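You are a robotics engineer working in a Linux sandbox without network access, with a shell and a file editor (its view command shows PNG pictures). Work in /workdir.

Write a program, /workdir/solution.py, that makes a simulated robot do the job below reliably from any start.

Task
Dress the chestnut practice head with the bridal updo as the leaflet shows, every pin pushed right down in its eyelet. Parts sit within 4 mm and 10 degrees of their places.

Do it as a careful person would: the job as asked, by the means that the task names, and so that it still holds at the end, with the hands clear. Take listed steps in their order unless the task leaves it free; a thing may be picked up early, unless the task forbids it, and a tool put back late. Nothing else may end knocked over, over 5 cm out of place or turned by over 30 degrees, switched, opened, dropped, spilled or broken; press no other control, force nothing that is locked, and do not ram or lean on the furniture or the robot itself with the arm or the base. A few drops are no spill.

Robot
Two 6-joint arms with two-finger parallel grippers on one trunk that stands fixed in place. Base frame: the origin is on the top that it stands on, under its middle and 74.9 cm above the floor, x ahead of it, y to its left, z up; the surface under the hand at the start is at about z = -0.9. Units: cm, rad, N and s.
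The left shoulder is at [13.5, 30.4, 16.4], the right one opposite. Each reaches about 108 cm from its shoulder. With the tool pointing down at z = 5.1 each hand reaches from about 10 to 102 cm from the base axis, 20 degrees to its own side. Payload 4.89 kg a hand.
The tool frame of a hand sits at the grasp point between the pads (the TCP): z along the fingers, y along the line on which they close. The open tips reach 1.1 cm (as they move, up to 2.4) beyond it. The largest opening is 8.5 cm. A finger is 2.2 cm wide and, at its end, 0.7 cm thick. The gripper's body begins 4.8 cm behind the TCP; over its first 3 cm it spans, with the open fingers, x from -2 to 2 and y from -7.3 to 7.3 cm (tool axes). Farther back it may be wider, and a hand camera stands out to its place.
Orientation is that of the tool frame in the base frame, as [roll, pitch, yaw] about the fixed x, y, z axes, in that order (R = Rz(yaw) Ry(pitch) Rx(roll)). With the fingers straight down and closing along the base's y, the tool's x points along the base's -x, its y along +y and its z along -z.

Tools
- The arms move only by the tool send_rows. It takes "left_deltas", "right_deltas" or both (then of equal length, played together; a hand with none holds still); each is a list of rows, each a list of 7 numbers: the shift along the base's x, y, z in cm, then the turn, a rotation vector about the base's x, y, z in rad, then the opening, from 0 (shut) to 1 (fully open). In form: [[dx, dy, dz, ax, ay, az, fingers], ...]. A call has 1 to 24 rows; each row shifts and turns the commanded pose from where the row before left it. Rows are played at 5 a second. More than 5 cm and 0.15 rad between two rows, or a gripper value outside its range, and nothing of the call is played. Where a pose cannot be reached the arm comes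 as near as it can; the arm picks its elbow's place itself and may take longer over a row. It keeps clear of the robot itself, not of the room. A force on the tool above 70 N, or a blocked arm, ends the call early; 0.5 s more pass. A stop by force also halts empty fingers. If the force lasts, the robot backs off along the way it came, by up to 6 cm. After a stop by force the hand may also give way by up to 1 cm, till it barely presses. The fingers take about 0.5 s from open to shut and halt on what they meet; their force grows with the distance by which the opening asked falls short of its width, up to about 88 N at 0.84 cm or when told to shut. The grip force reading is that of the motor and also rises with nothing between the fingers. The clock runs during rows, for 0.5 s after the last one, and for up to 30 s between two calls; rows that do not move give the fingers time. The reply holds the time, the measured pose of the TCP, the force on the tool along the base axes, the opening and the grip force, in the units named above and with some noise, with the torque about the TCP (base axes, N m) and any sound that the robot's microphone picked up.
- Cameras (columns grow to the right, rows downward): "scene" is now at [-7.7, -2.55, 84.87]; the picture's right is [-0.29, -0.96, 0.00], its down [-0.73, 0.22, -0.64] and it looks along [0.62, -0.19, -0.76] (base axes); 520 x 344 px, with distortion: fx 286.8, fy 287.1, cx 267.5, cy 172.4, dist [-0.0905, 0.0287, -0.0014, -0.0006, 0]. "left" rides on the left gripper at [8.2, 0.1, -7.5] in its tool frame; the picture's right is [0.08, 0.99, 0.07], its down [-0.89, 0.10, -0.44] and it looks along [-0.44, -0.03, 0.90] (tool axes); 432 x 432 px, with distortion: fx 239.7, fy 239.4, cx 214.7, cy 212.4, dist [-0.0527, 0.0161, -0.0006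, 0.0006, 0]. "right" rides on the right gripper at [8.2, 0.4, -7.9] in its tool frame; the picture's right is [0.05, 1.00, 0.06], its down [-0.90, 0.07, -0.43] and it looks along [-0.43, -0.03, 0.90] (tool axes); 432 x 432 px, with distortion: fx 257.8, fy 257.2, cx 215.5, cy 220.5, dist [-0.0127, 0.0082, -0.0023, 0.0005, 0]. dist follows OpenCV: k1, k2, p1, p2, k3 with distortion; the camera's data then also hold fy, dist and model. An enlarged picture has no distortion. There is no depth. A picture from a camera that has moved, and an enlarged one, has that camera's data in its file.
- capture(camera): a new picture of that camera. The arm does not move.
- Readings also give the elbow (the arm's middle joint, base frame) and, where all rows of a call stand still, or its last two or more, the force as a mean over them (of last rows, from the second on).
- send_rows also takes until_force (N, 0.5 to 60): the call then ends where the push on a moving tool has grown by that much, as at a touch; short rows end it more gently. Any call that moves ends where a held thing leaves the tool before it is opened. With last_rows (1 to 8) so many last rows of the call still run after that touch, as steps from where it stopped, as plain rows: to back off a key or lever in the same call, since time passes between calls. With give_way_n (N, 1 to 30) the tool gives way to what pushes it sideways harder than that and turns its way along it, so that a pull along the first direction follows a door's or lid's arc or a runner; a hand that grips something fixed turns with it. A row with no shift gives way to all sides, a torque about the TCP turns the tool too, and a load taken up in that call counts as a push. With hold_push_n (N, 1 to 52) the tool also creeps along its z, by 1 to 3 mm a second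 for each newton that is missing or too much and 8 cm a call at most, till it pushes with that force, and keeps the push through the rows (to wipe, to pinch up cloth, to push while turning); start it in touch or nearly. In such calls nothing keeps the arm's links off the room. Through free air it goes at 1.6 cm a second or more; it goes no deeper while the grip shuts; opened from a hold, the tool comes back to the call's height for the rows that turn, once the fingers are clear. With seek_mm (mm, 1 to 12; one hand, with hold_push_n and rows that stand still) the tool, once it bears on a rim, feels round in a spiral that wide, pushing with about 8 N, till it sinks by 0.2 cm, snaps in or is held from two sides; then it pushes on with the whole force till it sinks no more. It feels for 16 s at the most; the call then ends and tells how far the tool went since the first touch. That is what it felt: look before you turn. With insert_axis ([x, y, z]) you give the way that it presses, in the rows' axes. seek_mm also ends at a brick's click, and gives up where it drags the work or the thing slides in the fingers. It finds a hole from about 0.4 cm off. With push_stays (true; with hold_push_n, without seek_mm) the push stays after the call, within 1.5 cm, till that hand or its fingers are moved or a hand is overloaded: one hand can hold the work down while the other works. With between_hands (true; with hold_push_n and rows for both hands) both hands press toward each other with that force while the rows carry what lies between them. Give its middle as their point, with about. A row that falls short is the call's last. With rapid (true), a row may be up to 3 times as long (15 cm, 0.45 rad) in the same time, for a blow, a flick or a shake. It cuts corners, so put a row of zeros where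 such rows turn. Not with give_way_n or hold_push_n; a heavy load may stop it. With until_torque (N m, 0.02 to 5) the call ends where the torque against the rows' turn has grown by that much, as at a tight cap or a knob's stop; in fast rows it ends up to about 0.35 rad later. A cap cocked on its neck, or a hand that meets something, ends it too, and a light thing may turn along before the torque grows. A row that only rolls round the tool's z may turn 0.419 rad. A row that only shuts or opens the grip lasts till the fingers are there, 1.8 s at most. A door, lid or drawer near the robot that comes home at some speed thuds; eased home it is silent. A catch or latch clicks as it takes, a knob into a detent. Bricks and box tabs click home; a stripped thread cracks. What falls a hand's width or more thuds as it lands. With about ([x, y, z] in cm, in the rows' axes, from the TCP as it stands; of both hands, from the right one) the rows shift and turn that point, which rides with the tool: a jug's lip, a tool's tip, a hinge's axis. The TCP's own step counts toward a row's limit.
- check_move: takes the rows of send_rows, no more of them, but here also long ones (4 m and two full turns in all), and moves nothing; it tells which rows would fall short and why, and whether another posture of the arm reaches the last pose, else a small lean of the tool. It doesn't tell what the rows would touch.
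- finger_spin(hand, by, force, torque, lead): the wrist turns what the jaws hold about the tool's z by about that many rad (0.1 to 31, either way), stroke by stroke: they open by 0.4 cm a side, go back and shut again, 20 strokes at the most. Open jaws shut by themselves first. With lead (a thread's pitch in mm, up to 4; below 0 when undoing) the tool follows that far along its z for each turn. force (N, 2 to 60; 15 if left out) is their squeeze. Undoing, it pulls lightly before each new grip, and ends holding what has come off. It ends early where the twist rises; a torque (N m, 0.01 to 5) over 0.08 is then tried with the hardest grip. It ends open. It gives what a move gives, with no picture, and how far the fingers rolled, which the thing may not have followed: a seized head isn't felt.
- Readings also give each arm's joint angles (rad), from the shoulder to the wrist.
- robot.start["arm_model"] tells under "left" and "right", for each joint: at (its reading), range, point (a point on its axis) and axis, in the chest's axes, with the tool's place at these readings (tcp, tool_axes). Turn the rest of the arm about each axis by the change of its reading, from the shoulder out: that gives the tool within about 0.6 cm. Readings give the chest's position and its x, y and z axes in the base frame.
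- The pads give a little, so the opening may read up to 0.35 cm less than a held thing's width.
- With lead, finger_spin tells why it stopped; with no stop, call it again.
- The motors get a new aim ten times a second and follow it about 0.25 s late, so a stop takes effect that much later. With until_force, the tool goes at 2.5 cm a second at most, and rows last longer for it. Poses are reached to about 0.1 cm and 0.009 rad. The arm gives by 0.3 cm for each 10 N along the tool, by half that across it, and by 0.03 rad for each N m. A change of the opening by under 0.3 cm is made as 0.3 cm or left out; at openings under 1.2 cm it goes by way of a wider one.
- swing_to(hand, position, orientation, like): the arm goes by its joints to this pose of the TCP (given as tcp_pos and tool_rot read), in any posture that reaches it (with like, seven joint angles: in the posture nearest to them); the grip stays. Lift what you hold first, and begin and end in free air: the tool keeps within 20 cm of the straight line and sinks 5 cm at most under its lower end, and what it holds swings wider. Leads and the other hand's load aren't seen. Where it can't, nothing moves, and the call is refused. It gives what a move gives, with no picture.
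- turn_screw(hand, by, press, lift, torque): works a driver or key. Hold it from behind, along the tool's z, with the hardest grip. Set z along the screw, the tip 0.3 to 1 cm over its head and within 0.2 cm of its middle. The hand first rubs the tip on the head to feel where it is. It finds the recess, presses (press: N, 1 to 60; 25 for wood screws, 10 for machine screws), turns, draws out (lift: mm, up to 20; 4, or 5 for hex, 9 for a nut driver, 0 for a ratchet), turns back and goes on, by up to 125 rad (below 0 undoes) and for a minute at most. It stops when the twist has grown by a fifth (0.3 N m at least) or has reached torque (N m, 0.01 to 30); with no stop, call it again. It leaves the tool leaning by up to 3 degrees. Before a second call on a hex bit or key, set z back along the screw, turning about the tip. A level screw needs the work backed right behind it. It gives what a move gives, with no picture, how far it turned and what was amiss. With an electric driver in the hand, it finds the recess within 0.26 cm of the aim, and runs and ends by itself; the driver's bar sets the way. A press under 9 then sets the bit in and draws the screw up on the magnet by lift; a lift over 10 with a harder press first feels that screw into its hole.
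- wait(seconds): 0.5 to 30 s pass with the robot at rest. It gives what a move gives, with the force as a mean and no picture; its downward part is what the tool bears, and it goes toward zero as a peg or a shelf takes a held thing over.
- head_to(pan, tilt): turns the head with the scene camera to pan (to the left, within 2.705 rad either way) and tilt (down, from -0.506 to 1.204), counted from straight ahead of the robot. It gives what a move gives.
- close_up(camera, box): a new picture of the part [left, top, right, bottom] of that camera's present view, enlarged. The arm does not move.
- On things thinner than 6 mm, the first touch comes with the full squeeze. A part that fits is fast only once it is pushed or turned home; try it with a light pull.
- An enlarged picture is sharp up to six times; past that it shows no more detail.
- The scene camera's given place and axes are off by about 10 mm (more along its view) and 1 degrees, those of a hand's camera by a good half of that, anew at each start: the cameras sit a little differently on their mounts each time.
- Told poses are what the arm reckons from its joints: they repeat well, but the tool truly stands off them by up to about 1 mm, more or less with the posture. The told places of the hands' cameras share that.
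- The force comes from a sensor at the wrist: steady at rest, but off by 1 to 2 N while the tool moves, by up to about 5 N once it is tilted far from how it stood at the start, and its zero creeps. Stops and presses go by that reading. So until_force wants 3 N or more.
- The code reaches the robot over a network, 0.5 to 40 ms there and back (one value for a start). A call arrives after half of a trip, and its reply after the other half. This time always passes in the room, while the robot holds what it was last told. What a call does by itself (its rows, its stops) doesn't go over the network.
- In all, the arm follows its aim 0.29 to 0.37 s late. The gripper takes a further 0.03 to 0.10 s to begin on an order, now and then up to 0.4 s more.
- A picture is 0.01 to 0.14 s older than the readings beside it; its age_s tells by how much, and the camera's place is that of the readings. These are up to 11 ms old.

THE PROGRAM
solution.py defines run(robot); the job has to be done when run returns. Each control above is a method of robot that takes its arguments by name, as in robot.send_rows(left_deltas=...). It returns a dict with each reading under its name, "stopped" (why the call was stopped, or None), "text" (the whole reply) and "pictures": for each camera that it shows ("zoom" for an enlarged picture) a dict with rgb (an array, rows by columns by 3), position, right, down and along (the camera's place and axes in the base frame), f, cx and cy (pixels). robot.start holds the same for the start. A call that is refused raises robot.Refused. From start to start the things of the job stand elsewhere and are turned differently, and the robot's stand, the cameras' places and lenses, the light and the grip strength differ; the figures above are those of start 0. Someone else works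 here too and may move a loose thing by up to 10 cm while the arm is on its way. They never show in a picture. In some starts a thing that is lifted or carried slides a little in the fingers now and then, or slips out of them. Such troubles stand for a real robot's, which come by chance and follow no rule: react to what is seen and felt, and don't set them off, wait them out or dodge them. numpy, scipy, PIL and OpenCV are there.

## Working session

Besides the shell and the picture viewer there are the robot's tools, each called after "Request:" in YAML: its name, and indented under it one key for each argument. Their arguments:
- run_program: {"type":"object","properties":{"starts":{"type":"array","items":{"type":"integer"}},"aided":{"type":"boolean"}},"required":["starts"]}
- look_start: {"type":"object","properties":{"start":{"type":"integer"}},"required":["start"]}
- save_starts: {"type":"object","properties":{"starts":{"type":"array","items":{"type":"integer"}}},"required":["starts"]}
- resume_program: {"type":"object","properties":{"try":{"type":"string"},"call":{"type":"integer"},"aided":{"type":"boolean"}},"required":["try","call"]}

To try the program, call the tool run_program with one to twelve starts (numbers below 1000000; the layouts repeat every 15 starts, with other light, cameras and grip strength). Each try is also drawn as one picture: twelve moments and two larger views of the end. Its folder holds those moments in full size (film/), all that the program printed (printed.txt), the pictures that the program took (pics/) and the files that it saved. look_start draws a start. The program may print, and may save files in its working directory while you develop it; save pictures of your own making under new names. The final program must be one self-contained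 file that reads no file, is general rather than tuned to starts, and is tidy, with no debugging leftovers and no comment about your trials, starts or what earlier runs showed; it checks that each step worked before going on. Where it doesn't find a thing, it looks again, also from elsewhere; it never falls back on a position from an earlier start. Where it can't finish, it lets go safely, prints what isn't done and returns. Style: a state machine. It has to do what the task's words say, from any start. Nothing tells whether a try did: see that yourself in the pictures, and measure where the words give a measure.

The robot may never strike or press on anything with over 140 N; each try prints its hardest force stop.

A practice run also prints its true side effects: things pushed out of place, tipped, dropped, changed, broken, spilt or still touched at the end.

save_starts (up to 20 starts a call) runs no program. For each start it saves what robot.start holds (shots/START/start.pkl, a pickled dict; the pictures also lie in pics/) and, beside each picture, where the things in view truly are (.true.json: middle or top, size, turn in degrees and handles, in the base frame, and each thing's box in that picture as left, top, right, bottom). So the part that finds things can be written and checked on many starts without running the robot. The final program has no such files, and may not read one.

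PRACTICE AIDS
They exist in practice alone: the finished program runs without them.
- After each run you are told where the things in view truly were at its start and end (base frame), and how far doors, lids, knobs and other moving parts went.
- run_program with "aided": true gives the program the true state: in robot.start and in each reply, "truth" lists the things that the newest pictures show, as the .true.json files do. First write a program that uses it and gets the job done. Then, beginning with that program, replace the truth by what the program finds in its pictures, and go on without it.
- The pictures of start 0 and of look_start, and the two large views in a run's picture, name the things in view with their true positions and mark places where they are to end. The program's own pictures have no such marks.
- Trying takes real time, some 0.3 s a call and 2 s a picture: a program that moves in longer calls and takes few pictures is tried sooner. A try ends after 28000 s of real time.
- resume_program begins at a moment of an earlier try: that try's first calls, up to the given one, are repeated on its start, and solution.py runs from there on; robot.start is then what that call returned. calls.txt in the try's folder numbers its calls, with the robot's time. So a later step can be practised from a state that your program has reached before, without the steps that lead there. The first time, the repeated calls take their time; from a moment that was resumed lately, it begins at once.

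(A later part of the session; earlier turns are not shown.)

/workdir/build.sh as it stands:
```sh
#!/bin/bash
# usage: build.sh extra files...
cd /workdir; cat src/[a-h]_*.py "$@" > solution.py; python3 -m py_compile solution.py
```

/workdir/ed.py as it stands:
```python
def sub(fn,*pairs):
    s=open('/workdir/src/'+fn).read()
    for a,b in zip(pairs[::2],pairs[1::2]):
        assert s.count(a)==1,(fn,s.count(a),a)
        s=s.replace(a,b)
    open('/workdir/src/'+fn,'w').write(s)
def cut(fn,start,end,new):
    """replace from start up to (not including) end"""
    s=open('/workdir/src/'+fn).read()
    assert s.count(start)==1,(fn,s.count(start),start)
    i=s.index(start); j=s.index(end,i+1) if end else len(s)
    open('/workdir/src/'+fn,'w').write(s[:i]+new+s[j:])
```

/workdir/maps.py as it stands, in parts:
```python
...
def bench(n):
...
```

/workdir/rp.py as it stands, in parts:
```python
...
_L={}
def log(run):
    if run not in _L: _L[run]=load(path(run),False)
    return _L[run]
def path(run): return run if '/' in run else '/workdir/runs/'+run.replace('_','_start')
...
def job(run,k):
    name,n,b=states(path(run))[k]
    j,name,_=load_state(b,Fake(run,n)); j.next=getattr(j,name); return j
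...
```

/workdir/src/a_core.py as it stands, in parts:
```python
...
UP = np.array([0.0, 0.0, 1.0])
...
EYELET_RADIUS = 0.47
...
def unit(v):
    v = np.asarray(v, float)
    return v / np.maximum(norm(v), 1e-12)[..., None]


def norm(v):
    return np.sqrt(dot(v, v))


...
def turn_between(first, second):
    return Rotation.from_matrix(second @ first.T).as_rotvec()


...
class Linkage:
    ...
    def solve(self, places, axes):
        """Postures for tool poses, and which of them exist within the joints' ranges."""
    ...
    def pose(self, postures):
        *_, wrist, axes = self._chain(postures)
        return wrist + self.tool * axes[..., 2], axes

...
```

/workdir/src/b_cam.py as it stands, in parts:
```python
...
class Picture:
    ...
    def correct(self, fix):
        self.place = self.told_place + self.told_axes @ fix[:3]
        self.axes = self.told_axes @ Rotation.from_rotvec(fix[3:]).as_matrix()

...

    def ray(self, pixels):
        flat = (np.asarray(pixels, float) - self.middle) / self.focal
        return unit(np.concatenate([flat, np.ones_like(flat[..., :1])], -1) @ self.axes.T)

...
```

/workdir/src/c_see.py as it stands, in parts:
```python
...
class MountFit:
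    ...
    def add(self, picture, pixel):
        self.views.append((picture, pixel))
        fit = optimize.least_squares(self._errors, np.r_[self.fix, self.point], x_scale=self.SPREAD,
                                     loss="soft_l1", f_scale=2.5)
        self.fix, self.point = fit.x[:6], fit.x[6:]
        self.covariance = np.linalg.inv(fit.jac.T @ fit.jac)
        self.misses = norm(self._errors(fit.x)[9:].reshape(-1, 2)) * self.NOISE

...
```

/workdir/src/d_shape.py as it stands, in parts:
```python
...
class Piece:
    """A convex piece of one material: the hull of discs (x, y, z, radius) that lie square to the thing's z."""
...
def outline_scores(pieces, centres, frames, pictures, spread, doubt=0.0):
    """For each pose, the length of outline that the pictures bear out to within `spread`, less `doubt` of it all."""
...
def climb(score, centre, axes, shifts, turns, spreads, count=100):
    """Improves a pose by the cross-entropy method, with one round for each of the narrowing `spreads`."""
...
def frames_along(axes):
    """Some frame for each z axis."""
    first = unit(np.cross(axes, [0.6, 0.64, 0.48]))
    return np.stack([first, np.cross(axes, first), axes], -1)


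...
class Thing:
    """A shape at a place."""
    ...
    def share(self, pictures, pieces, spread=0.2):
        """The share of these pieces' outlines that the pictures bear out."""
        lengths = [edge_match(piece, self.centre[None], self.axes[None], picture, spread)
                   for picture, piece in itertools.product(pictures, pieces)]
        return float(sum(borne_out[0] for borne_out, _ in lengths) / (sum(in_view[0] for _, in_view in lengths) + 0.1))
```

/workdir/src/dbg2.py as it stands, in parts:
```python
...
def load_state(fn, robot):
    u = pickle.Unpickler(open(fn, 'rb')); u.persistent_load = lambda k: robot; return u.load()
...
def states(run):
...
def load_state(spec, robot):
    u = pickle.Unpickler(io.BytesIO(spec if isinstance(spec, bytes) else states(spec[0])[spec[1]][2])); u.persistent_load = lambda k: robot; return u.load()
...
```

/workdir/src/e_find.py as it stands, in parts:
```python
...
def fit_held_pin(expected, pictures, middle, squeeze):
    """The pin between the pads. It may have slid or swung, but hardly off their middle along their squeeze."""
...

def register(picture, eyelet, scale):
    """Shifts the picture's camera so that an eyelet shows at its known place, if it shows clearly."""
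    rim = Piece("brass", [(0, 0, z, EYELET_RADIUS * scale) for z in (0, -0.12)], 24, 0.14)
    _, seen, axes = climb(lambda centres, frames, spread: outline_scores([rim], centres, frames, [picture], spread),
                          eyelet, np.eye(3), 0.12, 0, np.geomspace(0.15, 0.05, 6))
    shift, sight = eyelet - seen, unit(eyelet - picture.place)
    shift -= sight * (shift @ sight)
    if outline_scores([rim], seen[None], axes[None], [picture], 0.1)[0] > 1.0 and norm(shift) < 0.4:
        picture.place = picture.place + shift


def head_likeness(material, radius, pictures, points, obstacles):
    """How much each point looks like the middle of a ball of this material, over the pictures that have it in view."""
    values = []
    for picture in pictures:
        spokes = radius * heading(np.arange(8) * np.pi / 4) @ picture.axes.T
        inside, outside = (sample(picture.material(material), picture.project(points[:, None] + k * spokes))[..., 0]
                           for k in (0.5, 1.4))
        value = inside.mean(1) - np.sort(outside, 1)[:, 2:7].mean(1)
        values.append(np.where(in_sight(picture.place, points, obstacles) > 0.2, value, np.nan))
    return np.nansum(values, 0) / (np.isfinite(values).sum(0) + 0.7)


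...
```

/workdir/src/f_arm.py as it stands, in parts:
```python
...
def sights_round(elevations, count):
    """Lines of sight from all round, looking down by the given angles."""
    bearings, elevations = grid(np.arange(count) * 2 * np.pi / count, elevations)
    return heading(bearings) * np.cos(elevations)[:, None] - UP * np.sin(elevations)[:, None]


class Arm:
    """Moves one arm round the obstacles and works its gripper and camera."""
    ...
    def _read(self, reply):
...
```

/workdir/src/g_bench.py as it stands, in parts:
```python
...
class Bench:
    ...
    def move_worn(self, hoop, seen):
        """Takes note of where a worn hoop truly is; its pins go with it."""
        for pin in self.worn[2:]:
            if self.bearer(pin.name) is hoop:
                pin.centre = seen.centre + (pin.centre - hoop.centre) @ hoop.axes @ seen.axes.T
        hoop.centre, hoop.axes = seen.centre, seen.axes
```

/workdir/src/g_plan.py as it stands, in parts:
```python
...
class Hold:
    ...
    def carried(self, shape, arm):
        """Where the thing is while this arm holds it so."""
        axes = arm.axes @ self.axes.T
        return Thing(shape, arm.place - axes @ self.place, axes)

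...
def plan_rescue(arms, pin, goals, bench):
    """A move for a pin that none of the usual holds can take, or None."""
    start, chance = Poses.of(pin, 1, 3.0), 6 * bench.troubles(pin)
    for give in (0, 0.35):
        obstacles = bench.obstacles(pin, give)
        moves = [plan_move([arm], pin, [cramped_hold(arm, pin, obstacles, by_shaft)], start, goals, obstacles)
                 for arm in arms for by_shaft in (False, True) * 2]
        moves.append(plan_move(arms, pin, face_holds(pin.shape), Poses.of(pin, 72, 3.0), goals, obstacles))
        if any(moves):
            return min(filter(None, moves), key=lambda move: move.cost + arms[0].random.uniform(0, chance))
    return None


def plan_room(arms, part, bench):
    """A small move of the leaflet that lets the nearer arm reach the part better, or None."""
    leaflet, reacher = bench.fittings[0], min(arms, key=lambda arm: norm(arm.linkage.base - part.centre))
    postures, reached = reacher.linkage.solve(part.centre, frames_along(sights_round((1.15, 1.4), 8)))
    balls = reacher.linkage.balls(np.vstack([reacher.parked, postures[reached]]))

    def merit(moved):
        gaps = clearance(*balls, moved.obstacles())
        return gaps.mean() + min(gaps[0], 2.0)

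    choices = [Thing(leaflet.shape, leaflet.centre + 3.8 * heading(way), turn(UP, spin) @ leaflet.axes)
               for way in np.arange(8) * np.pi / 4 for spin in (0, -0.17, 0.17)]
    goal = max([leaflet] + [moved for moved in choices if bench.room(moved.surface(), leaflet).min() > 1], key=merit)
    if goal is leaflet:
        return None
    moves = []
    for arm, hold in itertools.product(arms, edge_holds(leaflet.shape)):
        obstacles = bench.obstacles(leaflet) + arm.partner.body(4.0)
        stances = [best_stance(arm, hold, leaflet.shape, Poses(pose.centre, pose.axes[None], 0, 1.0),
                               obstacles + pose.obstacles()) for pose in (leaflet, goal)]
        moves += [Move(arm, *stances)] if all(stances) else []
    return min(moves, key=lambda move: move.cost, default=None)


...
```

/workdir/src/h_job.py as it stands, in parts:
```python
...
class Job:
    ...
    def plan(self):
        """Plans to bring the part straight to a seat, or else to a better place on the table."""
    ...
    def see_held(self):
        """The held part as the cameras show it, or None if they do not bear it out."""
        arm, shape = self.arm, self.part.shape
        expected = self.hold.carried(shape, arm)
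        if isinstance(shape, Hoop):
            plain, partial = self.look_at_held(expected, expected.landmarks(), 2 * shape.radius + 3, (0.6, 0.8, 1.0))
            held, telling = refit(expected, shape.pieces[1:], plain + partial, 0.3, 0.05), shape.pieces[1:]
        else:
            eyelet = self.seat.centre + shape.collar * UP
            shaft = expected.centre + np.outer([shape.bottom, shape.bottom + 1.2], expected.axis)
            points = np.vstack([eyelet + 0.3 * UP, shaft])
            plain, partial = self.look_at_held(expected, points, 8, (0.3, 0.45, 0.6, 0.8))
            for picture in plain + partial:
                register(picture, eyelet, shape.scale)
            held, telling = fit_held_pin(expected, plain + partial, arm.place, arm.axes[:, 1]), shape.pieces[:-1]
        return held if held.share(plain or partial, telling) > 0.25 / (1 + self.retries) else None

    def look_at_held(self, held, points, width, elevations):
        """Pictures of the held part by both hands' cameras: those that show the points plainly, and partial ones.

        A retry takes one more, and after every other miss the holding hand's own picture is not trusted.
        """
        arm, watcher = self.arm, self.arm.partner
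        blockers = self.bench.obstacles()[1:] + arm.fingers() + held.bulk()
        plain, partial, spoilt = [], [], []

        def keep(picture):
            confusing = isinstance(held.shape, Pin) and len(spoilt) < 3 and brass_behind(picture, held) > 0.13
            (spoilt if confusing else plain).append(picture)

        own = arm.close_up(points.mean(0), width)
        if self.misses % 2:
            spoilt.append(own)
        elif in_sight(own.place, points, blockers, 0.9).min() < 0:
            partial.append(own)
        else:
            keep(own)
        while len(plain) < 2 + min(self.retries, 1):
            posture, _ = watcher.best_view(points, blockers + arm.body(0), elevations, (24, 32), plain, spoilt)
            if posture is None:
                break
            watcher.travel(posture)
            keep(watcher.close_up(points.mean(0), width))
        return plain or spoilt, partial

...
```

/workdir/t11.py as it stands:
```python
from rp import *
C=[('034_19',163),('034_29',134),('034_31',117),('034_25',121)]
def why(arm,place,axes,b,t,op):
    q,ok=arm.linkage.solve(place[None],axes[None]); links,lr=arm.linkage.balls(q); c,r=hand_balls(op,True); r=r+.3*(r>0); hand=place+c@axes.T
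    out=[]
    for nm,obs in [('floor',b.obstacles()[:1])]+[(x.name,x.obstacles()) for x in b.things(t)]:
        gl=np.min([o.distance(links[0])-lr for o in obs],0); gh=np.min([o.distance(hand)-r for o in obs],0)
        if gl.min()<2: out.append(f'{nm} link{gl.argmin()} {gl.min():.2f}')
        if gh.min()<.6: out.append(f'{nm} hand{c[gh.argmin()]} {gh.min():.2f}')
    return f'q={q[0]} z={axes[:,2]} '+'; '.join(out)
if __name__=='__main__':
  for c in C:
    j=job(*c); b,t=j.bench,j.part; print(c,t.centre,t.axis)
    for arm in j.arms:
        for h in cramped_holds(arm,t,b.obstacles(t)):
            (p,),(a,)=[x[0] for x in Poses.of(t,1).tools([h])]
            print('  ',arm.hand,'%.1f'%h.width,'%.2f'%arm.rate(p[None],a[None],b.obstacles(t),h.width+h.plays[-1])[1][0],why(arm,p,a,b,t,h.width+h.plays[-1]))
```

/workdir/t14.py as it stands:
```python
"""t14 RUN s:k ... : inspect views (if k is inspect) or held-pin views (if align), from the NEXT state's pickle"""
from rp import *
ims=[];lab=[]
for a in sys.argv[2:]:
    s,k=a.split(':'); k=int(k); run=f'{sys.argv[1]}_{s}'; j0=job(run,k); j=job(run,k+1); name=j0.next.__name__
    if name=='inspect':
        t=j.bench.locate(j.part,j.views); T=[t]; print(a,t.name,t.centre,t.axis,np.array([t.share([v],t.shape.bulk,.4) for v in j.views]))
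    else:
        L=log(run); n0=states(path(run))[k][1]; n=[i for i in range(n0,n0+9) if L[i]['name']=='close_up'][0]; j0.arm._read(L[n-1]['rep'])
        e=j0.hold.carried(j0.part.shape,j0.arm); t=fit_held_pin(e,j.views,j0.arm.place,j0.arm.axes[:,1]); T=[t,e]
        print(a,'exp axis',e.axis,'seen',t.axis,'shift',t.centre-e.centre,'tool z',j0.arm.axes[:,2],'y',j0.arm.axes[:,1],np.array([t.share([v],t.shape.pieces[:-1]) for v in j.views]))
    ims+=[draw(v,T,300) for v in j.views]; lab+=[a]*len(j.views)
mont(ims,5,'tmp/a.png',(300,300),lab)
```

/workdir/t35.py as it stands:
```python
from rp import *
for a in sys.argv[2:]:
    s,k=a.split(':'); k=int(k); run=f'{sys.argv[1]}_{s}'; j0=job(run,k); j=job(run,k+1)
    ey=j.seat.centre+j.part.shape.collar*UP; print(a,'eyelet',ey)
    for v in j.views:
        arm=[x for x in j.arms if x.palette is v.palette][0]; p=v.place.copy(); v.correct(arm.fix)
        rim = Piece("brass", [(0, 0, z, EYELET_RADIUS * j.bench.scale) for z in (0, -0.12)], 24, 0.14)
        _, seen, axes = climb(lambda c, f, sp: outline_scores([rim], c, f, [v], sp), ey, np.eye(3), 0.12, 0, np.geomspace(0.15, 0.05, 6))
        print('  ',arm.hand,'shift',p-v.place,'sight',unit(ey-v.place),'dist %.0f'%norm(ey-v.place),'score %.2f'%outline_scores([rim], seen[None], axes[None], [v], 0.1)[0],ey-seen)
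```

```bash
cd /workdir && python - <<'E'
from ed import *
sub('g_plan.py','for give in (0, 0.35):','for give in (0, 0.35, 0.7):',
'''    """A small move of the leaflet that lets the nearer arm reach the part better, or None."""
    leaflet, reacher = bench.fittings[0], min(arms, key=lambda arm: norm(arm.linkage.base - part.centre))
    postures, reached = reacher.linkage.solve(part.centre, frames_along(sights_round((1.15, 1.4), 8)))
    balls = reacher.linkage.balls(np.vstack([reacher.parked, postures[reached]]))
''','''    """A small move of the leaflet that lets the arm behind it reach the part better, or None."""
    leaflet = bench.fittings[0]
    reacher = min(arms, key=lambda arm: norm(arm.linkage.base - leaflet.centre))
    postures, reached = reacher.linkage.solve(part.centre, frames_along(sights_round((0.9, 1.15, 1.4), 8)))
    if not reached.any():
        return None
    balls = reacher.linkage.balls(np.vstack([reacher.parked, postures[reached]]))
''')
E
cat > t41.py <<'E'
from rp import *
from t11 import why
import time
for run,k in (('041_44',123),('048_64',127),('048_64',139),('048_64',143),('048_64',151)):
    j=job(run,k); b,t=j.bench,j.part; j.arms[1].parked=np.array(Arm.PARKED['right']); t0=time.time()
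    s=j.plan(); print(run,k,s.__name__,'%.1f s'%(time.time()-t0))
    if j.move: m=j.move; print('   ',m.arm.hand,m.cost,m.take.hold.width,why(m.arm,m.take.place,m.take.axes,b,t,m.take.opening))
    if k in (123,127):
        for a in j.arms: a.posture=a.parked; a.place,a.axes=a.linkage.pose(a.parked)
        m=plan_room(j.arms,t,b)
        if m:
            a=m.arm; a.place,a.axes=m.put.place,m.put.axes; new=m.take.hold.carried(b.fittings[0].shape,a)
            print('  room',a.hand,new.centre-b.fittings[0].centre,np.degrees(turn_between(b.fittings[0].axes,new.axes))); b.fittings[0]=new
            s=j.plan(); m=j.move; print('  then',s.__name__)
            if m: print('   ',m.arm.hand,m.cost,m.take.hold.width,why(m.arm,m.take.place,m.take.axes,b,t,m.take.opening))
        else: print('  no room move')
E
python t41.py
```

```text
041_44 123 make_room 8.1 s
  room right [3.8 0.  0. ] [ 0.   -0.   -9.74]
  then pick
    right 6.830560463384983 0.27886347843451026 q=[-0.16  0.78  1.33  2.2  -0.12 -1.26] z=[ 0.07 -0.13 -0.99] floor hand[-1.1   1.64  2.41] 0.51; leaflet link6 1.92; holder hand[ 1.1   2.29 -0.19] 0.22
048_64 127 pick 9.3 s
    left 13.228790209780165 0.26981329646755514 q=[-0.03  1.48  0.35  1.98 -1.24 -1.54] z=[ 0.02 -0.95 -0.32] floor hand[ -4.2   0.  -10.2] 0.29; head link42 0.40; head hand[ 0.9   5.59 -7.28] 0.49; holder link35 0.80
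  room right [3.8 0.  0. ] [ 0.   -0.    9.74]
  then pick
    left 14.166472608531077 0.26981329646755514 q=[-0.03  1.49  0.33  1.92 -1.25 -1.86] z=[ 0.   -0.95 -0.32] floor hand[ -4.2   0.  -10.2] 0.50; head link42 0.28; head hand[ 0.9   5.59 -7.28] -0.00; holder link35 1.38
048_64 139 pick 9.8 s
    left 14.64791906571758 0.26981329646755514 q=[-0.03  1.5   0.29  1.86 -1.25 -1.53] z=[-0.   -0.95 -0.32] floor hand[ -4.2   0.  -10.2] 0.35; head link42 0.30; head hand[ 0.9   5.59 -7.28] 0.44; holder link35 1.60
048_64 143 pick 10.2 s
    left 14.163506961134532 0.26981329646755514 q=[-0.03  1.49  0.32  1.93 -1.23 -1.51] z=[ 0.01 -0.94 -0.33] floor hand[ -4.2   0.  -10.2] 0.45; head link42 0.19; head hand[ 0.9   5.59 -7.28] 0.54; holder link35 1.38
048_64 151 pick 9.1 s
    left 15.145765100624661 0.26981329646755514 q=[-0.03  1.51  0.29  1.89 -1.25 -1.55] z=[-0.   -0.95 -0.32] floor hand[ -4.2   0.  -10.2] 0.34; head link42 0.05; head hand[ 0.9   5.59 -7.28] 0.54; holder link35 1.38
```

```bash
cd /workdir; grep -B6 -A10 "^\[121\]" runs/048_start64/trace.txt | cut -c1-150; python t14.py 048 64:119 64:121 64:123 2>&1 | cut -c1-170; python t35.py 048 64:119 64:121
```

```text
[117] pick n=717 t=1231.5 cpu=0.1 w 1.68 of 2.58 gf 19.8
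[118] carry n=726 t=1236.5 cpu=0.0 
[119] align n=727 t=None cpu=0.5 off [0.01 0.04 3.55] axis [ 0.01 -0.04  1.  ] short 1.15 shares [0.46 0.82 0.  ]
FORCE [-0.7  2.9 -0.5] [79.15 11.55 29.23]
FORCE [-1.3  3.6  1.7] [79.16 11.61 28.44]
[120] lower n=736 t=1257.2 cpu=0.0 
[121] align n=743 t=None cpu=0.6 off [ 0.13 -0.1   3.73] axis [-0.06  0.06  1.  ] short 1.15 shares [0.01 0.81 0.92]
FORCE [-1.1  2.8 -0.9] [79.04 11.65 29.01]
FORCE [-1.6  3.4  1.4] [79.   11.66 28.33]
[122] lower n=755 t=1278.1 cpu=0.0 
[123] align n=762 t=None cpu=0.7 off [-0.24 -0.26  3.56] axis [ 0.08 -0.02  1.  ] short 0.62 shares [0.85 0.79 0.8  0.  ]
FORCE [-1.1  3.4 -1.5] [79.15 11.77 29.18]
[124] lower n=774 t=1301.8 cpu=0.0 
[125] press n=781 t=1310.1 cpu=0.1 proud -0.05 [-0.05]
[126] inspect n=785 t=None cpu=0.3 curl [96.06  0.95  0.48] [ 0.  0. -1.]
[127] plan n=791 t=None cpu=5.5 
Setback in make_room: there is no way to take the curl.
64:119 exp axis [-0. -0.  1.] seen [ 0.01 -0.03  1.  ] shift [0.02 0.   0.  ] tool z [-0.    0.77 -0.64] y [ 1. -0. -0.] [0.46 0.79 0.  ]
64:121 exp axis [ 0. -0.  1.] seen [-0.06  0.06  1.  ] shift [ 0.14 -0.09  0.06] tool z [-0.    0.74 -0.67] y [ 1. -0. -0.] [0.01 0.81 0.92]
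64:123 exp axis [0. 0. 1.] seen [ 0.09 -0.02  1.  ] shift [-0.26 -0.27 -0.03] tool z [-0.04  0.78 -0.62] y [ 1.    0.   -0.06] [0.85 0.79 0.8  0.  ]
64:119 eyelet [79.14 13.17 23.69]
   left shift [-0.09 -0.12  0.2 ] sight [-0.31 -0.74 -0.6 ] dist 25 score 2.59 [-0.1  -0.15  0.18]
   left shift [0. 0. 0.] sight [ 0.36 -0.87 -0.34] dist 24 score 2.10 [-0.32 -0.27  0.03]
   right shift [0. 0. 0.] sight [-0.04  0.11 -0.99] dist 17 score 0.37 [ 0.75 -0.72 -0.32]
64:121 eyelet [79.14 13.17 23.69]
   left shift [-0.33 -0.15  0.04] sight [ 0.36 -0.87 -0.34] dist 24 score 2.01 [-0.33 -0.18  0.03]
   left shift [0. 0. 0.] sight [ 0.74 -0.31 -0.59] dist 25 score 2.22 [-0.3  -0.36  0.11]
   left shift [ 0.08 -0.33 -0.13] sight [ 0.87  0.36 -0.34] dist 24 score 2.32 [ 0.13 -0.31 -0.15]
```

View /workdir/tmp/a.png

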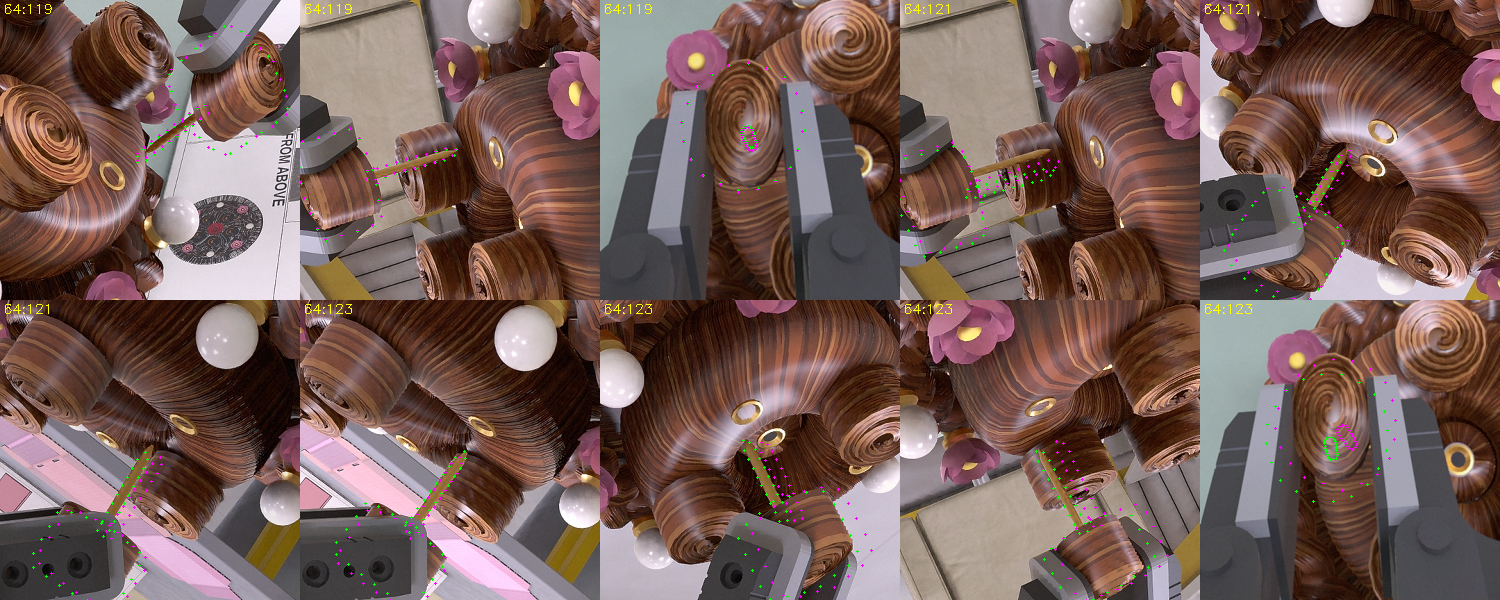

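```bash
cd /workdir && python - <<'E'
from ed import *
cut('e_find.py','def register(','def head_likeness(','''def rim_offset(picture, eyelet, scale):
    """How far across the line of sight an eyelet shows off its known place, or None if it does not show clearly."""
    rim = Piece("brass", [(0, 0, z, EYELET_RADIUS * scale) for z in (0, -0.12)], 24, 0.14)
    _, seen, axes = climb(lambda centres, frames, spread: outline_scores([rim], centres, frames, [picture], spread),
                          eyelet, np.eye(3), 0.12, 0, np.geomspace(0.15, 0.05, 6))
    offset = picture.flattening(eyelet) @ (seen - eyelet)
    clearness = outline_scores([rim], seen[None], axes[None], [picture], 0.1)[0]
    return offset if clearness > 1.0 and norm(offset) < 0.2 + 0.2 * clearness else None


def register(pictures, eyelet, scale, loose):
    """Shifts the pictures' cameras so that they agree about an eyelet. Returns how far a loose one has moved."""
    offsets = {picture: rim_offset(picture, eyelet, scale) for picture in pictures}
    offsets = {picture: offset for picture, offset in offsets.items() if offset is not None}
    moved = np.zeros(3)
    if loose and len(offsets) > 1:
        stiffness = np.diag([0.05, 0.05, 0.3]) + sum(picture.flattening(eyelet) for picture in offsets)
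        level = np.linalg.solve(stiffness, sum(offsets.values())) * [1, 1, 0]
        moved = level if norm(level) > 0.2 else moved
    for picture, offset in offsets.items():
        picture.place = picture.place + picture.flattening(eyelet) @ moved - offset
    return moved


''')
sub('b_cam.py','''    def ray(self, pixels):
''','''    def flattening(self, point):
        """The matrix that takes from a shift of this point the part along the line of sight."""
        sight = unit(point - self.place)
        return np.eye(3) - np.outer(sight, sight)

    def ray(self, pixels):
''')
sub('h_job.py','''            for picture in plain + partial:
                register(picture, eyelet, shape.scale)
''','''            self.follow_eyelet(eyelet, plain + partial)
''','''    def look_at_held(self''','''    def follow_eyelet(self, eyelet, pictures):
        """Makes the pictures agree about the seat's eyelet, and takes note if the bun or ring has moved with it."""
        bearer = self.bench.bearer(self.seat.name)
        moved = register(pictures, eyelet, self.bench.scale, loose=bearer is not self.bench.head)
        if moved.any():
            self.bench.move_worn(bearer, Thing(bearer.shape, bearer.centre + moved, bearer.axes))
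            self.seat.centre = self.seat.centre + moved
            self.shaken.add(bearer)

    def look_at_held(self''')
E
cat > t36.py <<'E'
from rp import *
import rp
for run in sys.argv[1:]:
    S=states(path(run)); L=log(run); cnt=0
    for k,(name,n0,b) in S.items():
        if name!='align' or k+2 not in S or S[k+1][0]!='lower': continue
        j0=load_state(b,None)[0]
        if not isinstance(j0.part.shape,Pin): continue
        j=load_state(S[k+1][2],None)[0]; a=j0.arm; cnt+=1
        n=[i for i in range(n0,n0+9) if L[i]['name']=='close_up'][0]; a._read(L[n-1]['rep'])
        e=j0.hold.carried(j0.part.shape,a); y=a.axes[:,1]; tip=lambda x:x.centre+x.shape.bottom*x.axis
        o=fit_held_pin(e,j.views,a.place,y); so=np.array([o.share([v],o.shape.pieces[:1]) for v in j.views])
        for v in j.views: v.correct([x for x in j.arms if x.palette is v.palette][0].fix)
        m=register(j.views,j.seat.centre+e.shape.collar*UP,j.bench.scale,e.name!='rose')
        t=fit_held_pin(e,j.views,a.place,y); d=tip(t)-m-tip(o)
        if m.any() or norm(d[:2])>0.06 or S[k+2][0]!='press': print(run,k,e.name,S[k+2][0],'moved',m[:2],'rel. tip change',d,so,np.array([t.share([v],o.shape.pieces[:1]) for v in j.views]))
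    print(run,cnt,flush=True); rp._L.clear()
E
python t36.py 048_64 048_60 048_62 048_63 046_52 > tmp/o1.txt 2>&1 & python t36.py 048_66 048_70 048_73 046_57 046_54 > tmp/o2.txt 2>&1; wait; cat tmp/o1.txt tmp/o2.txt
```

```text
048_64 119 curl align moved [0.23 0.4 ] rel. tip change [-0.21 -0.58 -0.01] [0.46 0.79 0.  ] [0.43 0.76 0.  ]
048_64 121 curl align moved [0.19 0.42] rel. tip change [-0.57 -0.23 -0.05] [0.01 0.81 0.92] [0.77 0.79 0.9 ]
048_64 123 curl press moved [0.13 0.38] rel. tip change [ 0.03  0.   -0.02] [0.85 0.79 0.8  0.  ] [0.85 0.8  0.79 0.  ]
048_64 16
048_60 102 curl press moved [-0.08  0.36] rel. tip change [ 0.    0.02 -0.03] [0.79 0.45] [0.9  0.45]
048_60 14
048_62 14
048_63 44 pearl press moved [0. 0.] rel. tip change [-0.07  0.09  0.38] [0.57 0.82] [0.4 0.7]
048_63 14
046_52 68 blossom press moved [-0.22 -0.08] rel. tip change [-0.01 -0.01  0.1 ] [0.66 0.73 0.78] [0.65 0.76 0.74]
046_52 142 curl align moved [-0.08 -0.19] rel. tip change [ 0.09  0.27 -0.05] [0.85 0.04 0.72] [0.88 0.16 0.73]
046_52 144 curl align moved [0. 0.] rel. tip change [-0.01 -0.02  0.02] [0.85 0.77 0.11 0.  ] [0.85 0.74 0.11 0.  ]
046_52 16
048_66 56 blossom press moved [0. 0.] rel. tip change [0.09 0.03 0.04] [0.89 0.81 0.05] [0.86 0.85 0.08]
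048_66 14
048_70 123 rose press moved [0. 0.] rel. tip change [ 0.04  0.06 -0.02] [0.5  0.37] [0.5  0.34]
048_70 14
048_73 14
046_57 36 pearl press moved [0. 0.] rel. tip change [-0.01 -0.07  0.01] [0.72 0.79] [0.75 0.79]
046_57 43 pearl align moved [0. 0.] rel. tip change [-0.01 -0.    0.01] [0.75 0.85] [0.78 0.85]
046_57 45 pearl align moved [0. 0.] rel. tip change [-0.02 -0.02 -0.06] [0.4  0.83 0.37] [0.41 0.83 0.33]
046_57 47 pearl align moved [0. 0.] rel. tip change [-0.01 -0.01  0.01] [0.39 0.73 0.8 ] [0.39 0.72 0.8 ]
046_57 63 blossom press moved [-0.11  0.19] rel. tip change [-0.02 -0.01  0.4 ] [0.62 0.75] [0.68 0.76]
046_57 77 blossom press moved [0. 0.] rel. tip change [-0.06 -0.01  0.  ] [0.86 0.82] [0.83 0.85]
046_57 17
046_54 50 pearl press moved [0. 0.] rel. tip change [-0.04 -0.06 -0.02] [0.5  0.82] [0.53 0.81]
046_54 14
```

```bash
cd /workdir && ./build.sh && awk 'length>120{print FNR": "$0}' solution.py; python -c "import solution" && grep -n "open(\|pickle\|print(\|truth\|import " solution.py; grep -n "#" solution.py | grep -v -- "-----" | cut -c1-150; mkdir -p bak/049 && cp src/*.py bak/049/ && cp solution.py bak/049/solution_clean.py
```

```text
9:import itertools
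11:import cv2
12:import numpy as np
13:from scipy import ndimage, optimize
14:from scipy.spatial.transform import Rotation
1898:            print("Not done:", ", ".join(self.bench.wanted()))
1905:            print(f"Setback in {state.__name__}: {trouble}.")
422:    # Hues (degrees) and saturations at which a material begins, is sure, is still sure, and ends.
430:    # For a pearl and for its lit side: the log brightness, from the picture's median, where it begins and is sure.
874:        # As it grows, its front edge and one of its ends or its middle stay where they are.
1081:    # Swung farther out, the right arm's shoulder could reach the leaflet.
1111:    # -- what is in the way
1155:    # -- planning
1202:    # -- moving
1281:    # -- looking
1374:# The leaflet's steps. Pearls and blossoms take turns round the ring, the curls go into the bun, the rose into the stub.
1387:        # Until the table is surveyed, the arms keep out of where the leaflet, the head and the other things may be.
1427:    # -- taking stock
1493:    # -- where the parts belong
1596:        # Shutting on the shaft, the pads must not nip the head: that would shoot the pin away.
1867:    # Distances from the stub, and places in the picture (tangents), at which a hand camera is calibrated.
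1870:    # For the left arm, from the head's foot: where the camera goes and what it looks at. The right arm mirrors them.
1912:    # -- states that find the work
2027:    # -- states that fetch a part
2152:    # -- states that fit a part
2165:        # The part is set upright, or else as nearly upright as its loose fit needs.
2340:    # -- states that end things
```

Request:
run_program:
  starts: [65,80,95,110,125,140,155,170]

```text
start 65: the program ran to its end; ended at 1613 s after 1028 calls; force stops 0; side effects: none; picture: runs/049_start65/film.png
truly, at the start (base frame, cm): hair bun middle [68.4, -26.5, 0.6], turned -32.0 degrees; plait ring middle [56.1, 4.4, 0.1], turned 82.0 degrees; pin curl middle [64.8, -49.5, 0.2], turned -9.0 degrees; pin curl middle [71.6, -38.7, 0.2], turned -162.0 degrees; pin curl middle [82.6, -49.0, 0.2], turned -136.0 degrees; pin curl middle [78.9, -38.3, 0.2], turned -81.0 degrees; pin curl middle [78.9, -32.2, 0.2], turned 60.0 degrees; pearl pin middle [89.6, 3.0, 2.1], turned -118.0 degrees; blossom pin middle [85.3, 4.2, 1.9], turned 94.0 degrees; pearl pin middle [90.8, 7.4, 2.1], turned -169.0 degrees; blossom pin middle [86.4, 8.5, 1.9], turned -149.0 degrees; pearl pin middle [92.0, 11.7, 2.1], turned 167.0 degrees; blossom pin middle [87.6, 12.9, 1.9], turned 82.0 degrees; pearl pin middle [87.1, 22.8, -0.3], turned -173.0 degrees; blossom pin middle [88.8, 17.2, 1.9], turned -111.0 degrees; rose pin middle [53.6, -46.5, -0.1], turned 102.0 degrees
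truly, at the end (base frame, cm): hair bun middle [75.1, -13.9, 20.2], turned -67.0 degrees; plait ring middle [75.3, -13.9, 18.8], turned 122.0 degrees; pin curl middle [78.0, -13.6, 21.4], turned 37.0 degrees; pin curl middle [72.9, -15.7, 21.4], turned 51.0 degrees; pin curl middle [76.3, -16.5, 21.4], turned 52.0 degrees; pin curl middle [72.5, -12.4, 21.4], turned 33.0 degrees; pin curl middle [75.7, -11.1, 21.4], turned 11.0 degrees; pearl pin middle [80.8, -15.1, 19.7], turned -156.0 degrees; blossom pin middle [70.5, -17.0, 19.5], turned -178.0 degrees; pearl pin middle [74.0, -19.5, 19.7], turned 161.0 degrees; blossom pin middle [80.1, -10.8, 19.5], turned -40.0 degrees; pearl pin middle [76.5, -8.3, 19.7], turned 54.0 degrees; blossom pin middle [78.4, -18.8, 19.5], turned 129.0 degrees; pearl pin middle [69.7, -12.7, 19.7], turned -64.0 degrees; blossom pin middle [72.2, -9.0, 19.5], turned 144.0 degrees; rose pin middle [75.2, -13.8, 21.8], turned -150.0 degrees
Setback in pick: the pearl seems to have moved.
Setback in inspect: the pearl is not where it was.
Setback in carry: the right arm was stopped: stopped in row 15 (right hand): the held thing left the tool; the commanded pose is now the measured one.
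Setback in carry: the left arm was stopped: stopped in row 19 (left hand): the held thing left the tool; the commanded pose is now the measured one.

start 80: the simulator could not run this start; take another

start 95: the simulator could not run this start; take another

start 110: the program ran to its end; ended at 1343 s after 844 calls; force stops 0; side effects: none; picture: runs/049_start110/film.png
truly, at the start (base frame, cm): hair bun middle [68.4, -26.5, 0.6], turned -32.0 degrees; plait ring middle [56.1, 4.4, 0.1], turned 82.0 degrees; pin curl middle [66.0, -50.0, 0.2], turned -2.0 degrees; pin curl middle [71.7, -39.1, 0.2], turned -161.0 degrees; pin curl middle [82.6, -49.0, 0.2], turned -135.0 degrees; pin curl middle [79.3, -38.0, 0.2], turned -88.0 degrees; pin curl middle [79.9, -31.6, 0.2], turned 72.0 degrees; pearl pin middle [89.6, 3.0, 2.1], turned -118.0 degrees; blossom pin middle [85.3, 4.2, 1.9], turned 94.0 degrees; pearl pin middle [90.8, 7.4, 2.1], turned -169.0 degrees; blossom pin middle [86.5, 8.5, 1.9], turned -149.0 degrees; pearl pin middle [92.0, 11.7, 2.1], turned 167.0 degrees; blossom pin middle [87.6, 12.9, 1.9], turned 82.0 degrees; pearl pin middle [87.2, 22.0, -0.3], turned -49.0 degrees; blossom pin middle [88.8, 17.2, 1.9], turned -111.0 degrees; rose pin middle [53.5, -46.5, -0.1], turned 102.0 degrees
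truly, at the end (base frame, cm): hair bun middle [75.2, -13.8, 20.2], turned -65.0 degrees; plait ring middle [75.1, -13.7, 18.8], turned 34.0 degrees; pin curl middle [73.1, -15.7, 21.4], turned 24.0 degrees; pin curl middle [76.4, -16.3, 21.4], turned -56.0 degrees; pin curl middle [75.8, -10.9, 21.4], turned -38.0 degrees; pin curl middle [72.7, -12.4, 21.4], turned 16.0 degrees; pin curl middle [78.1, -13.4, 21.4], turned 20.0 degrees; pearl pin middle [80.7, -14.8, 19.7], turned -154.0 degrees; blossom pin middle [72.0, -8.9, 19.5], turned 21.0 degrees; pearl pin middle [74.0, -19.5, 19.7], turned 168.0 degrees; blossom pin middle [78.2, -18.6, 19.5], turned -101.0 degrees; pearl pin middle [69.5, -12.7, 19.7], turned 157.0 degrees; blossom pin middle [79.9, -10.5, 19.5], turned -172.0 degrees; pearl pin middle [76.2, -8.1, 19.7], turned -115.0 degrees; blossom pin middle [70.3, -17.0, 19.5], turned -60.0 degrees; rose pin middle [75.2, -13.7, 21.8], turned 53.0 degrees

start 125: the program ran to its end; ended at 1269 s after 775 calls; force stops 0; side effects: none; picture: runs/049_start125/film.png
truly, at the start (base frame, cm): hair bun middle [68.4, -26.5, 0.6], turned -32.0 degrees; plait ring middle [56.1, 4.4, 0.1], turned 82.0 degrees; pin curl middle [64.8, -49.4, 0.2], turned -8.0 degrees; pin curl middle [71.6, -38.9, 0.2], turned -161.0 degrees; pin curl middle [82.7, -49.1, 0.2], turned -136.0 degrees; pin curl middle [79.0, -38.1, 0.2], turned -85.0 degrees; pin curl middle [79.2, -32.3, 0.2], turned 61.0 degrees; pearl pin middle [89.6, 3.0, 2.1], turned -118.0 degrees; blossom pin middle [85.3, 4.2, 1.9], turned 94.0 degrees; pearl pin middle [90.8, 7.4, 2.1], turned -169.0 degrees; blossom pin middle [86.5, 8.5, 1.9], turned -149.0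 degrees; pearl pin middle [92.0, 11.7, 2.1], turned 167.0 degrees; blossom pin middle [87.6, 12.9, 1.9], turned 82.0 degrees; pearl pin middle [86.2, 22.3, -0.5], turned -168.0 degrees; blossom pin middle [88.8, 17.2, 1.9], turned -111.0 degrees; rose pin middle [53.5, -46.3, -0.1], turned 106.0 degrees
truly, at the end (base frame, cm): hair bun middle [75.2, -13.9, 20.2], turned -65.0 degrees; plait ring middle [75.3, -13.8, 18.8], turned 123.0 degrees; pin curl middle [75.7, -11.1, 21.4], turned -38.0 degrees; pin curl middle [73.1, -15.9, 21.4], turned 58.0 degrees; pin curl middle [76.4, -16.5, 21.4], turned 54.0 degrees; pin curl middle [72.7, -12.6, 21.4], turned -89.0 degrees; pin curl middle [78.1, -13.6, 21.4], turned -126.0 degrees; pearl pin middle [74.1, -19.4, 19.7], turned -137.0 degrees; blossom pin middle [78.4, -18.6, 19.5], turned 120.0 degrees; pearl pin middle [80.9, -15.0, 19.7], turned 157.0 degrees; blossom pin middle [70.5, -17.0, 19.5], turned -57.0 degrees; pearl pin middle [69.7, -12.6, 19.7], turned 178.0 degrees; blossom pin middle [80.1, -10.7, 19.5], turned 172.0 degrees; pearl pin middle [76.5, -8.2, 19.7], turned 92.0 degrees; blossom pin middle [72.2, -9.0, 19.5], turned -86.0 degrees; rose pin middle [75.2, -13.7, 21.8], turned 71.0 degrees

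start 140: the program ran to its end; ended at 1524 s after 897 calls; force stops 0; side effects: none; picture: runs/049_start140/film.png
truly, at the start (base frame, cm): hair bun middle [68.4, -26.5, 0.6], turned -32.0 degrees; plait ring middle [56.1, 4.4, 0.1], turned 82.0 degrees; pin curl middle [65.5, -46.5, 1.0], turned -51.0 degrees; pin curl middle [71.6, -39.9, 1.3], turned 171.0 degrees; pin curl middle [82.1, -49.4, 0.2], turned -132.0 degrees; pin curl middle [82.4, -37.9, 1.0], turned -124.0 degrees; pin curl middle [76.5, -30.6, 1.0], turned 22.0 degrees; pearl pin middle [89.6, 3.0, 2.1], turned -118.0 degrees; blossom pin middle [85.3, 4.2, 1.9], turned 94.0 degrees; pearl pin middle [90.8, 7.4, 2.1], turned -169.0 degrees; blossom pin middle [86.4, 8.5, 1.9], turned -149.0 degrees; pearl pin middle [92.0, 11.7, 2.1], turned 167.0 degrees; blossom pin middle [87.6, 12.9, 1.9], turned 82.0 degrees; pearl pin middle [86.0, 24.0, -0.3], turned 171.0 degrees; blossom pin middle [88.8, 17.2, 1.9], turned -111.0 degrees; rose pin middle [53.6, -46.0, -0.1], turned 129.0 degrees
truly, at the end (base frame, cm): hair bun middle [75.2, -13.7, 20.2], turned -69.0 degrees; plait ring middle [75.3, -13.8, 18.8], turned 33.0 degrees; pin curl middle [72.9, -12.1, 21.4], turned 172.0 degrees; pin curl middle [78.2, -13.5, 21.4], turned -157.0 degrees; pin curl middle [76.0, -10.9, 21.4], turned -20.0 degrees; pin curl middle [76.3, -16.3, 21.4], turned 143.0 degrees; pin curl middle [73.0, -15.5, 21.4], turned 107.0 degrees; pearl pin middle [80.9, -15.0, 19.7], turned -173.0 degrees; blossom pin middle [72.1, -9.0, 19.5], turned 111.0 degrees; pearl pin middle [76.4, -8.3, 19.7], turned 164.0 degrees; blossom pin middle [70.5, -17.0, 19.5], turned -34.0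 degrees; pearl pin middle [69.6, -12.6, 19.7], turned 156.0 degrees; blossom pin middle [78.4, -18.6, 19.5], turned 115.0 degrees; pearl pin middle [74.1, -19.4, 19.7], turned 62.0 degrees; blossom pin middle [80.1, -10.7, 19.5], turned -150.0 degrees; rose pin middle [75.2, -13.8, 21.8], turned 97.0 degrees
Setback in carry: the right arm was stopped: stopped in row 13 (right hand): the held thing left the tool; the commanded pose is now the measured one.

start 155: the program ran to its end; ended at 1326 s after 814 calls; force stops 0; side effects: none; picture: runs/049_start155/film.png
truly, at the start (base frame, cm): hair bun middle [68.4, -26.5, 0.6], turned -32.0 degrees; plait ring middle [56.1, 4.4, 0.1], turned 82.0 degrees; pin curl middle [64.9, -49.4, 0.2], turned -8.0 degrees; pin curl middle [70.5, -38.9, 0.2], turned -145.0 degrees; pin curl middle [82.6, -49.0, 0.2], turned -135.0 degrees; pin curl middle [79.1, -38.0, 0.2], turned -86.0 degrees; pin curl middle [76.5, -30.6, 1.0], turned 19.0 degrees; pearl pin middle [89.6, 3.0, 2.1], turned -118.0 degrees; blossom pin middle [85.3, 4.2, 1.9], turned 94.0 degrees; pearl pin middle [90.8, 7.4, 2.1], turned -169.0 degrees; blossom pin middle [86.4, 8.5, 1.9], turned -149.0 degrees; pearl pin middle [92.0, 11.7, 2.1], turned 167.0 degrees; rose pin middle [53.6, -46.5, -0.1], turned 101.0 degrees; leaflet middle [30.8, -38.2, 12.6], turned 87.0 degrees
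truly, at the end (base frame, cm): hair bun middle [75.1, -13.8, 20.2], turned -67.0 degrees; plait ring middle [75.3, -13.9, 18.8], turned 35.0 degrees; pin curl middle [76.3, -16.3, 21.4], turned 73.0 degrees; pin curl middle [72.6, -12.2, 21.4], turned -70.0 degrees; pin curl middle [75.8, -10.9, 21.4], turned -39.0 degrees; pin curl middle [73.0, -15.6, 21.4], turned -21.0 degrees; pin curl middle [77.9, -13.4, 21.4], turned 82.0 degrees; pearl pin middle [69.6, -12.8, 19.7], turned -99.0 degrees; blossom pin middle [78.6, -18.6, 19.5], turned 132.0 degrees; pearl pin middle [74.3, -19.5, 19.7], turned -160.0 degrees; blossom pin middle [72.0, -9.1, 19.5], turned -160.0 degrees; blossom pin middle [70.5, -17.1, 19.5], turned -160.0 degrees; rose pin middle [75.2, -13.8, 21.8], turned 34.0 degrees; leaflet middle [30.8, -38.2, 12.6], turned 87.0 degrees

start 170: the program ran to its end; ended at 1216 s after 758 calls; force stops 0; side effects: none; picture: runs/049_start170/film.png
truly, at the start (base frame, cm): hair bun middle [68.4, -26.4, 0.6], turned -32.0 degrees; plait ring middle [56.1, 4.5, 0.1], turned 82.0 degrees; pin curl middle [64.8, -49.5, 0.2], turned -8.0 degrees; pin curl middle [70.9, -38.8, 0.2], turned -157.0 degrees; pin curl middle [82.7, -49.1, 0.2], turned -136.0 degrees; pin curl middle [79.4, -37.9, 0.2], turned -88.0 degrees; pin curl middle [79.1, -32.2, 0.2], turned 60.0 degrees; pearl pin middle [89.6, 3.0, 2.1], turned -118.0 degrees; blossom pin middle [85.3, 4.2, 1.9], turned 94.0 degrees; pearl pin middle [90.8, 7.4, 2.1], turned -169.0 degrees; blossom pin middle [86.4, 8.6, 1.9], turned -149.0 degrees; pearl pin middle [92.0, 11.7, 2.1], turned 167.0 degrees; blossom pin middle [87.6, 12.9, 1.9], turned 82.0 degrees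; pearl pin middle [83.5, 26.0, -0.3], turned 95.0 degrees; blossom pin middle [88.8, 17.2, 1.9], turned -111.0 degrees; rose pin middle [54.3, -46.7, -0.1], turned 98.0 degrees
truly, at the end (base frame, cm): hair bun middle [75.1, -13.8, 20.2], turned -63.0 degrees; plait ring middle [75.2, -13.6, 18.8], turned 124.0 degrees; pin curl middle [76.4, -16.3, 21.4], turned 29.0 degrees; pin curl middle [73.0, -15.8, 21.4], turned 93.0 degrees; pin curl middle [72.4, -12.4, 21.4], turned -92.0 degrees; pin curl middle [77.9, -13.2, 21.4], turned -127.0 degrees; pin curl middle [75.4, -10.9, 21.4], turned -92.0 degrees; pearl pin middle [80.9, -14.7, 19.7], turned -155.0 degrees; blossom pin middle [80.1, -10.4, 19.5], turned -157.0 degrees; pearl pin middle [69.7, -12.5, 19.7], turned -156.0 degrees; blossom pin middle [70.5, -16.8, 19.5], turned -55.0 degrees; pearl pin middle [74.1, -19.2, 19.7], turned 146.0 degrees; blossom pin middle [78.3, -18.4, 19.5], turned 128.0 degrees; pearl pin middle [76.3, -7.9, 19.7], turned 63.0 degrees; blossom pin middle [72.1, -8.9, 19.5], turned -74.0 degrees; rose pin middle [75.2, -13.7, 21.8], turned 50.0 degrees
```

```bash
cd /workdir && ls runs/049_start155 runs/049_start155/pics | tail -40 && cat runs/049_start155/printed.txt | tail -30 && cmp solution.py bak/049/solution_clean.py && wc -l solution.py
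```

```text
746_zoom.json
746_zoom.png
761_zoom.json
761_zoom.png
764_zoom.json
764_zoom.png
768_zoom.json
768_zoom.png
781_zoom.json
781_zoom.png
784_zoom.json
784_zoom.png
788_zoom.json
788_zoom.png
799_zoom.json
799_zoom.png
802_zoom.json
802_zoom.png
805_zoom.json
805_zoom.png
819_zoom.json
819_zoom.png
822_zoom.json
822_zoom.png
826_zoom.json
826_zoom.png
837_zoom.json
837_zoom.png
840_zoom.json
840_zoom.png
843_zoom.json
843_zoom.png
848_zoom.json
848_zoom.png
851_zoom.json
851_zoom.png
854_zoom.json
854_zoom.png
857_zoom.json
857_zoom.png
2382 solution.py
```

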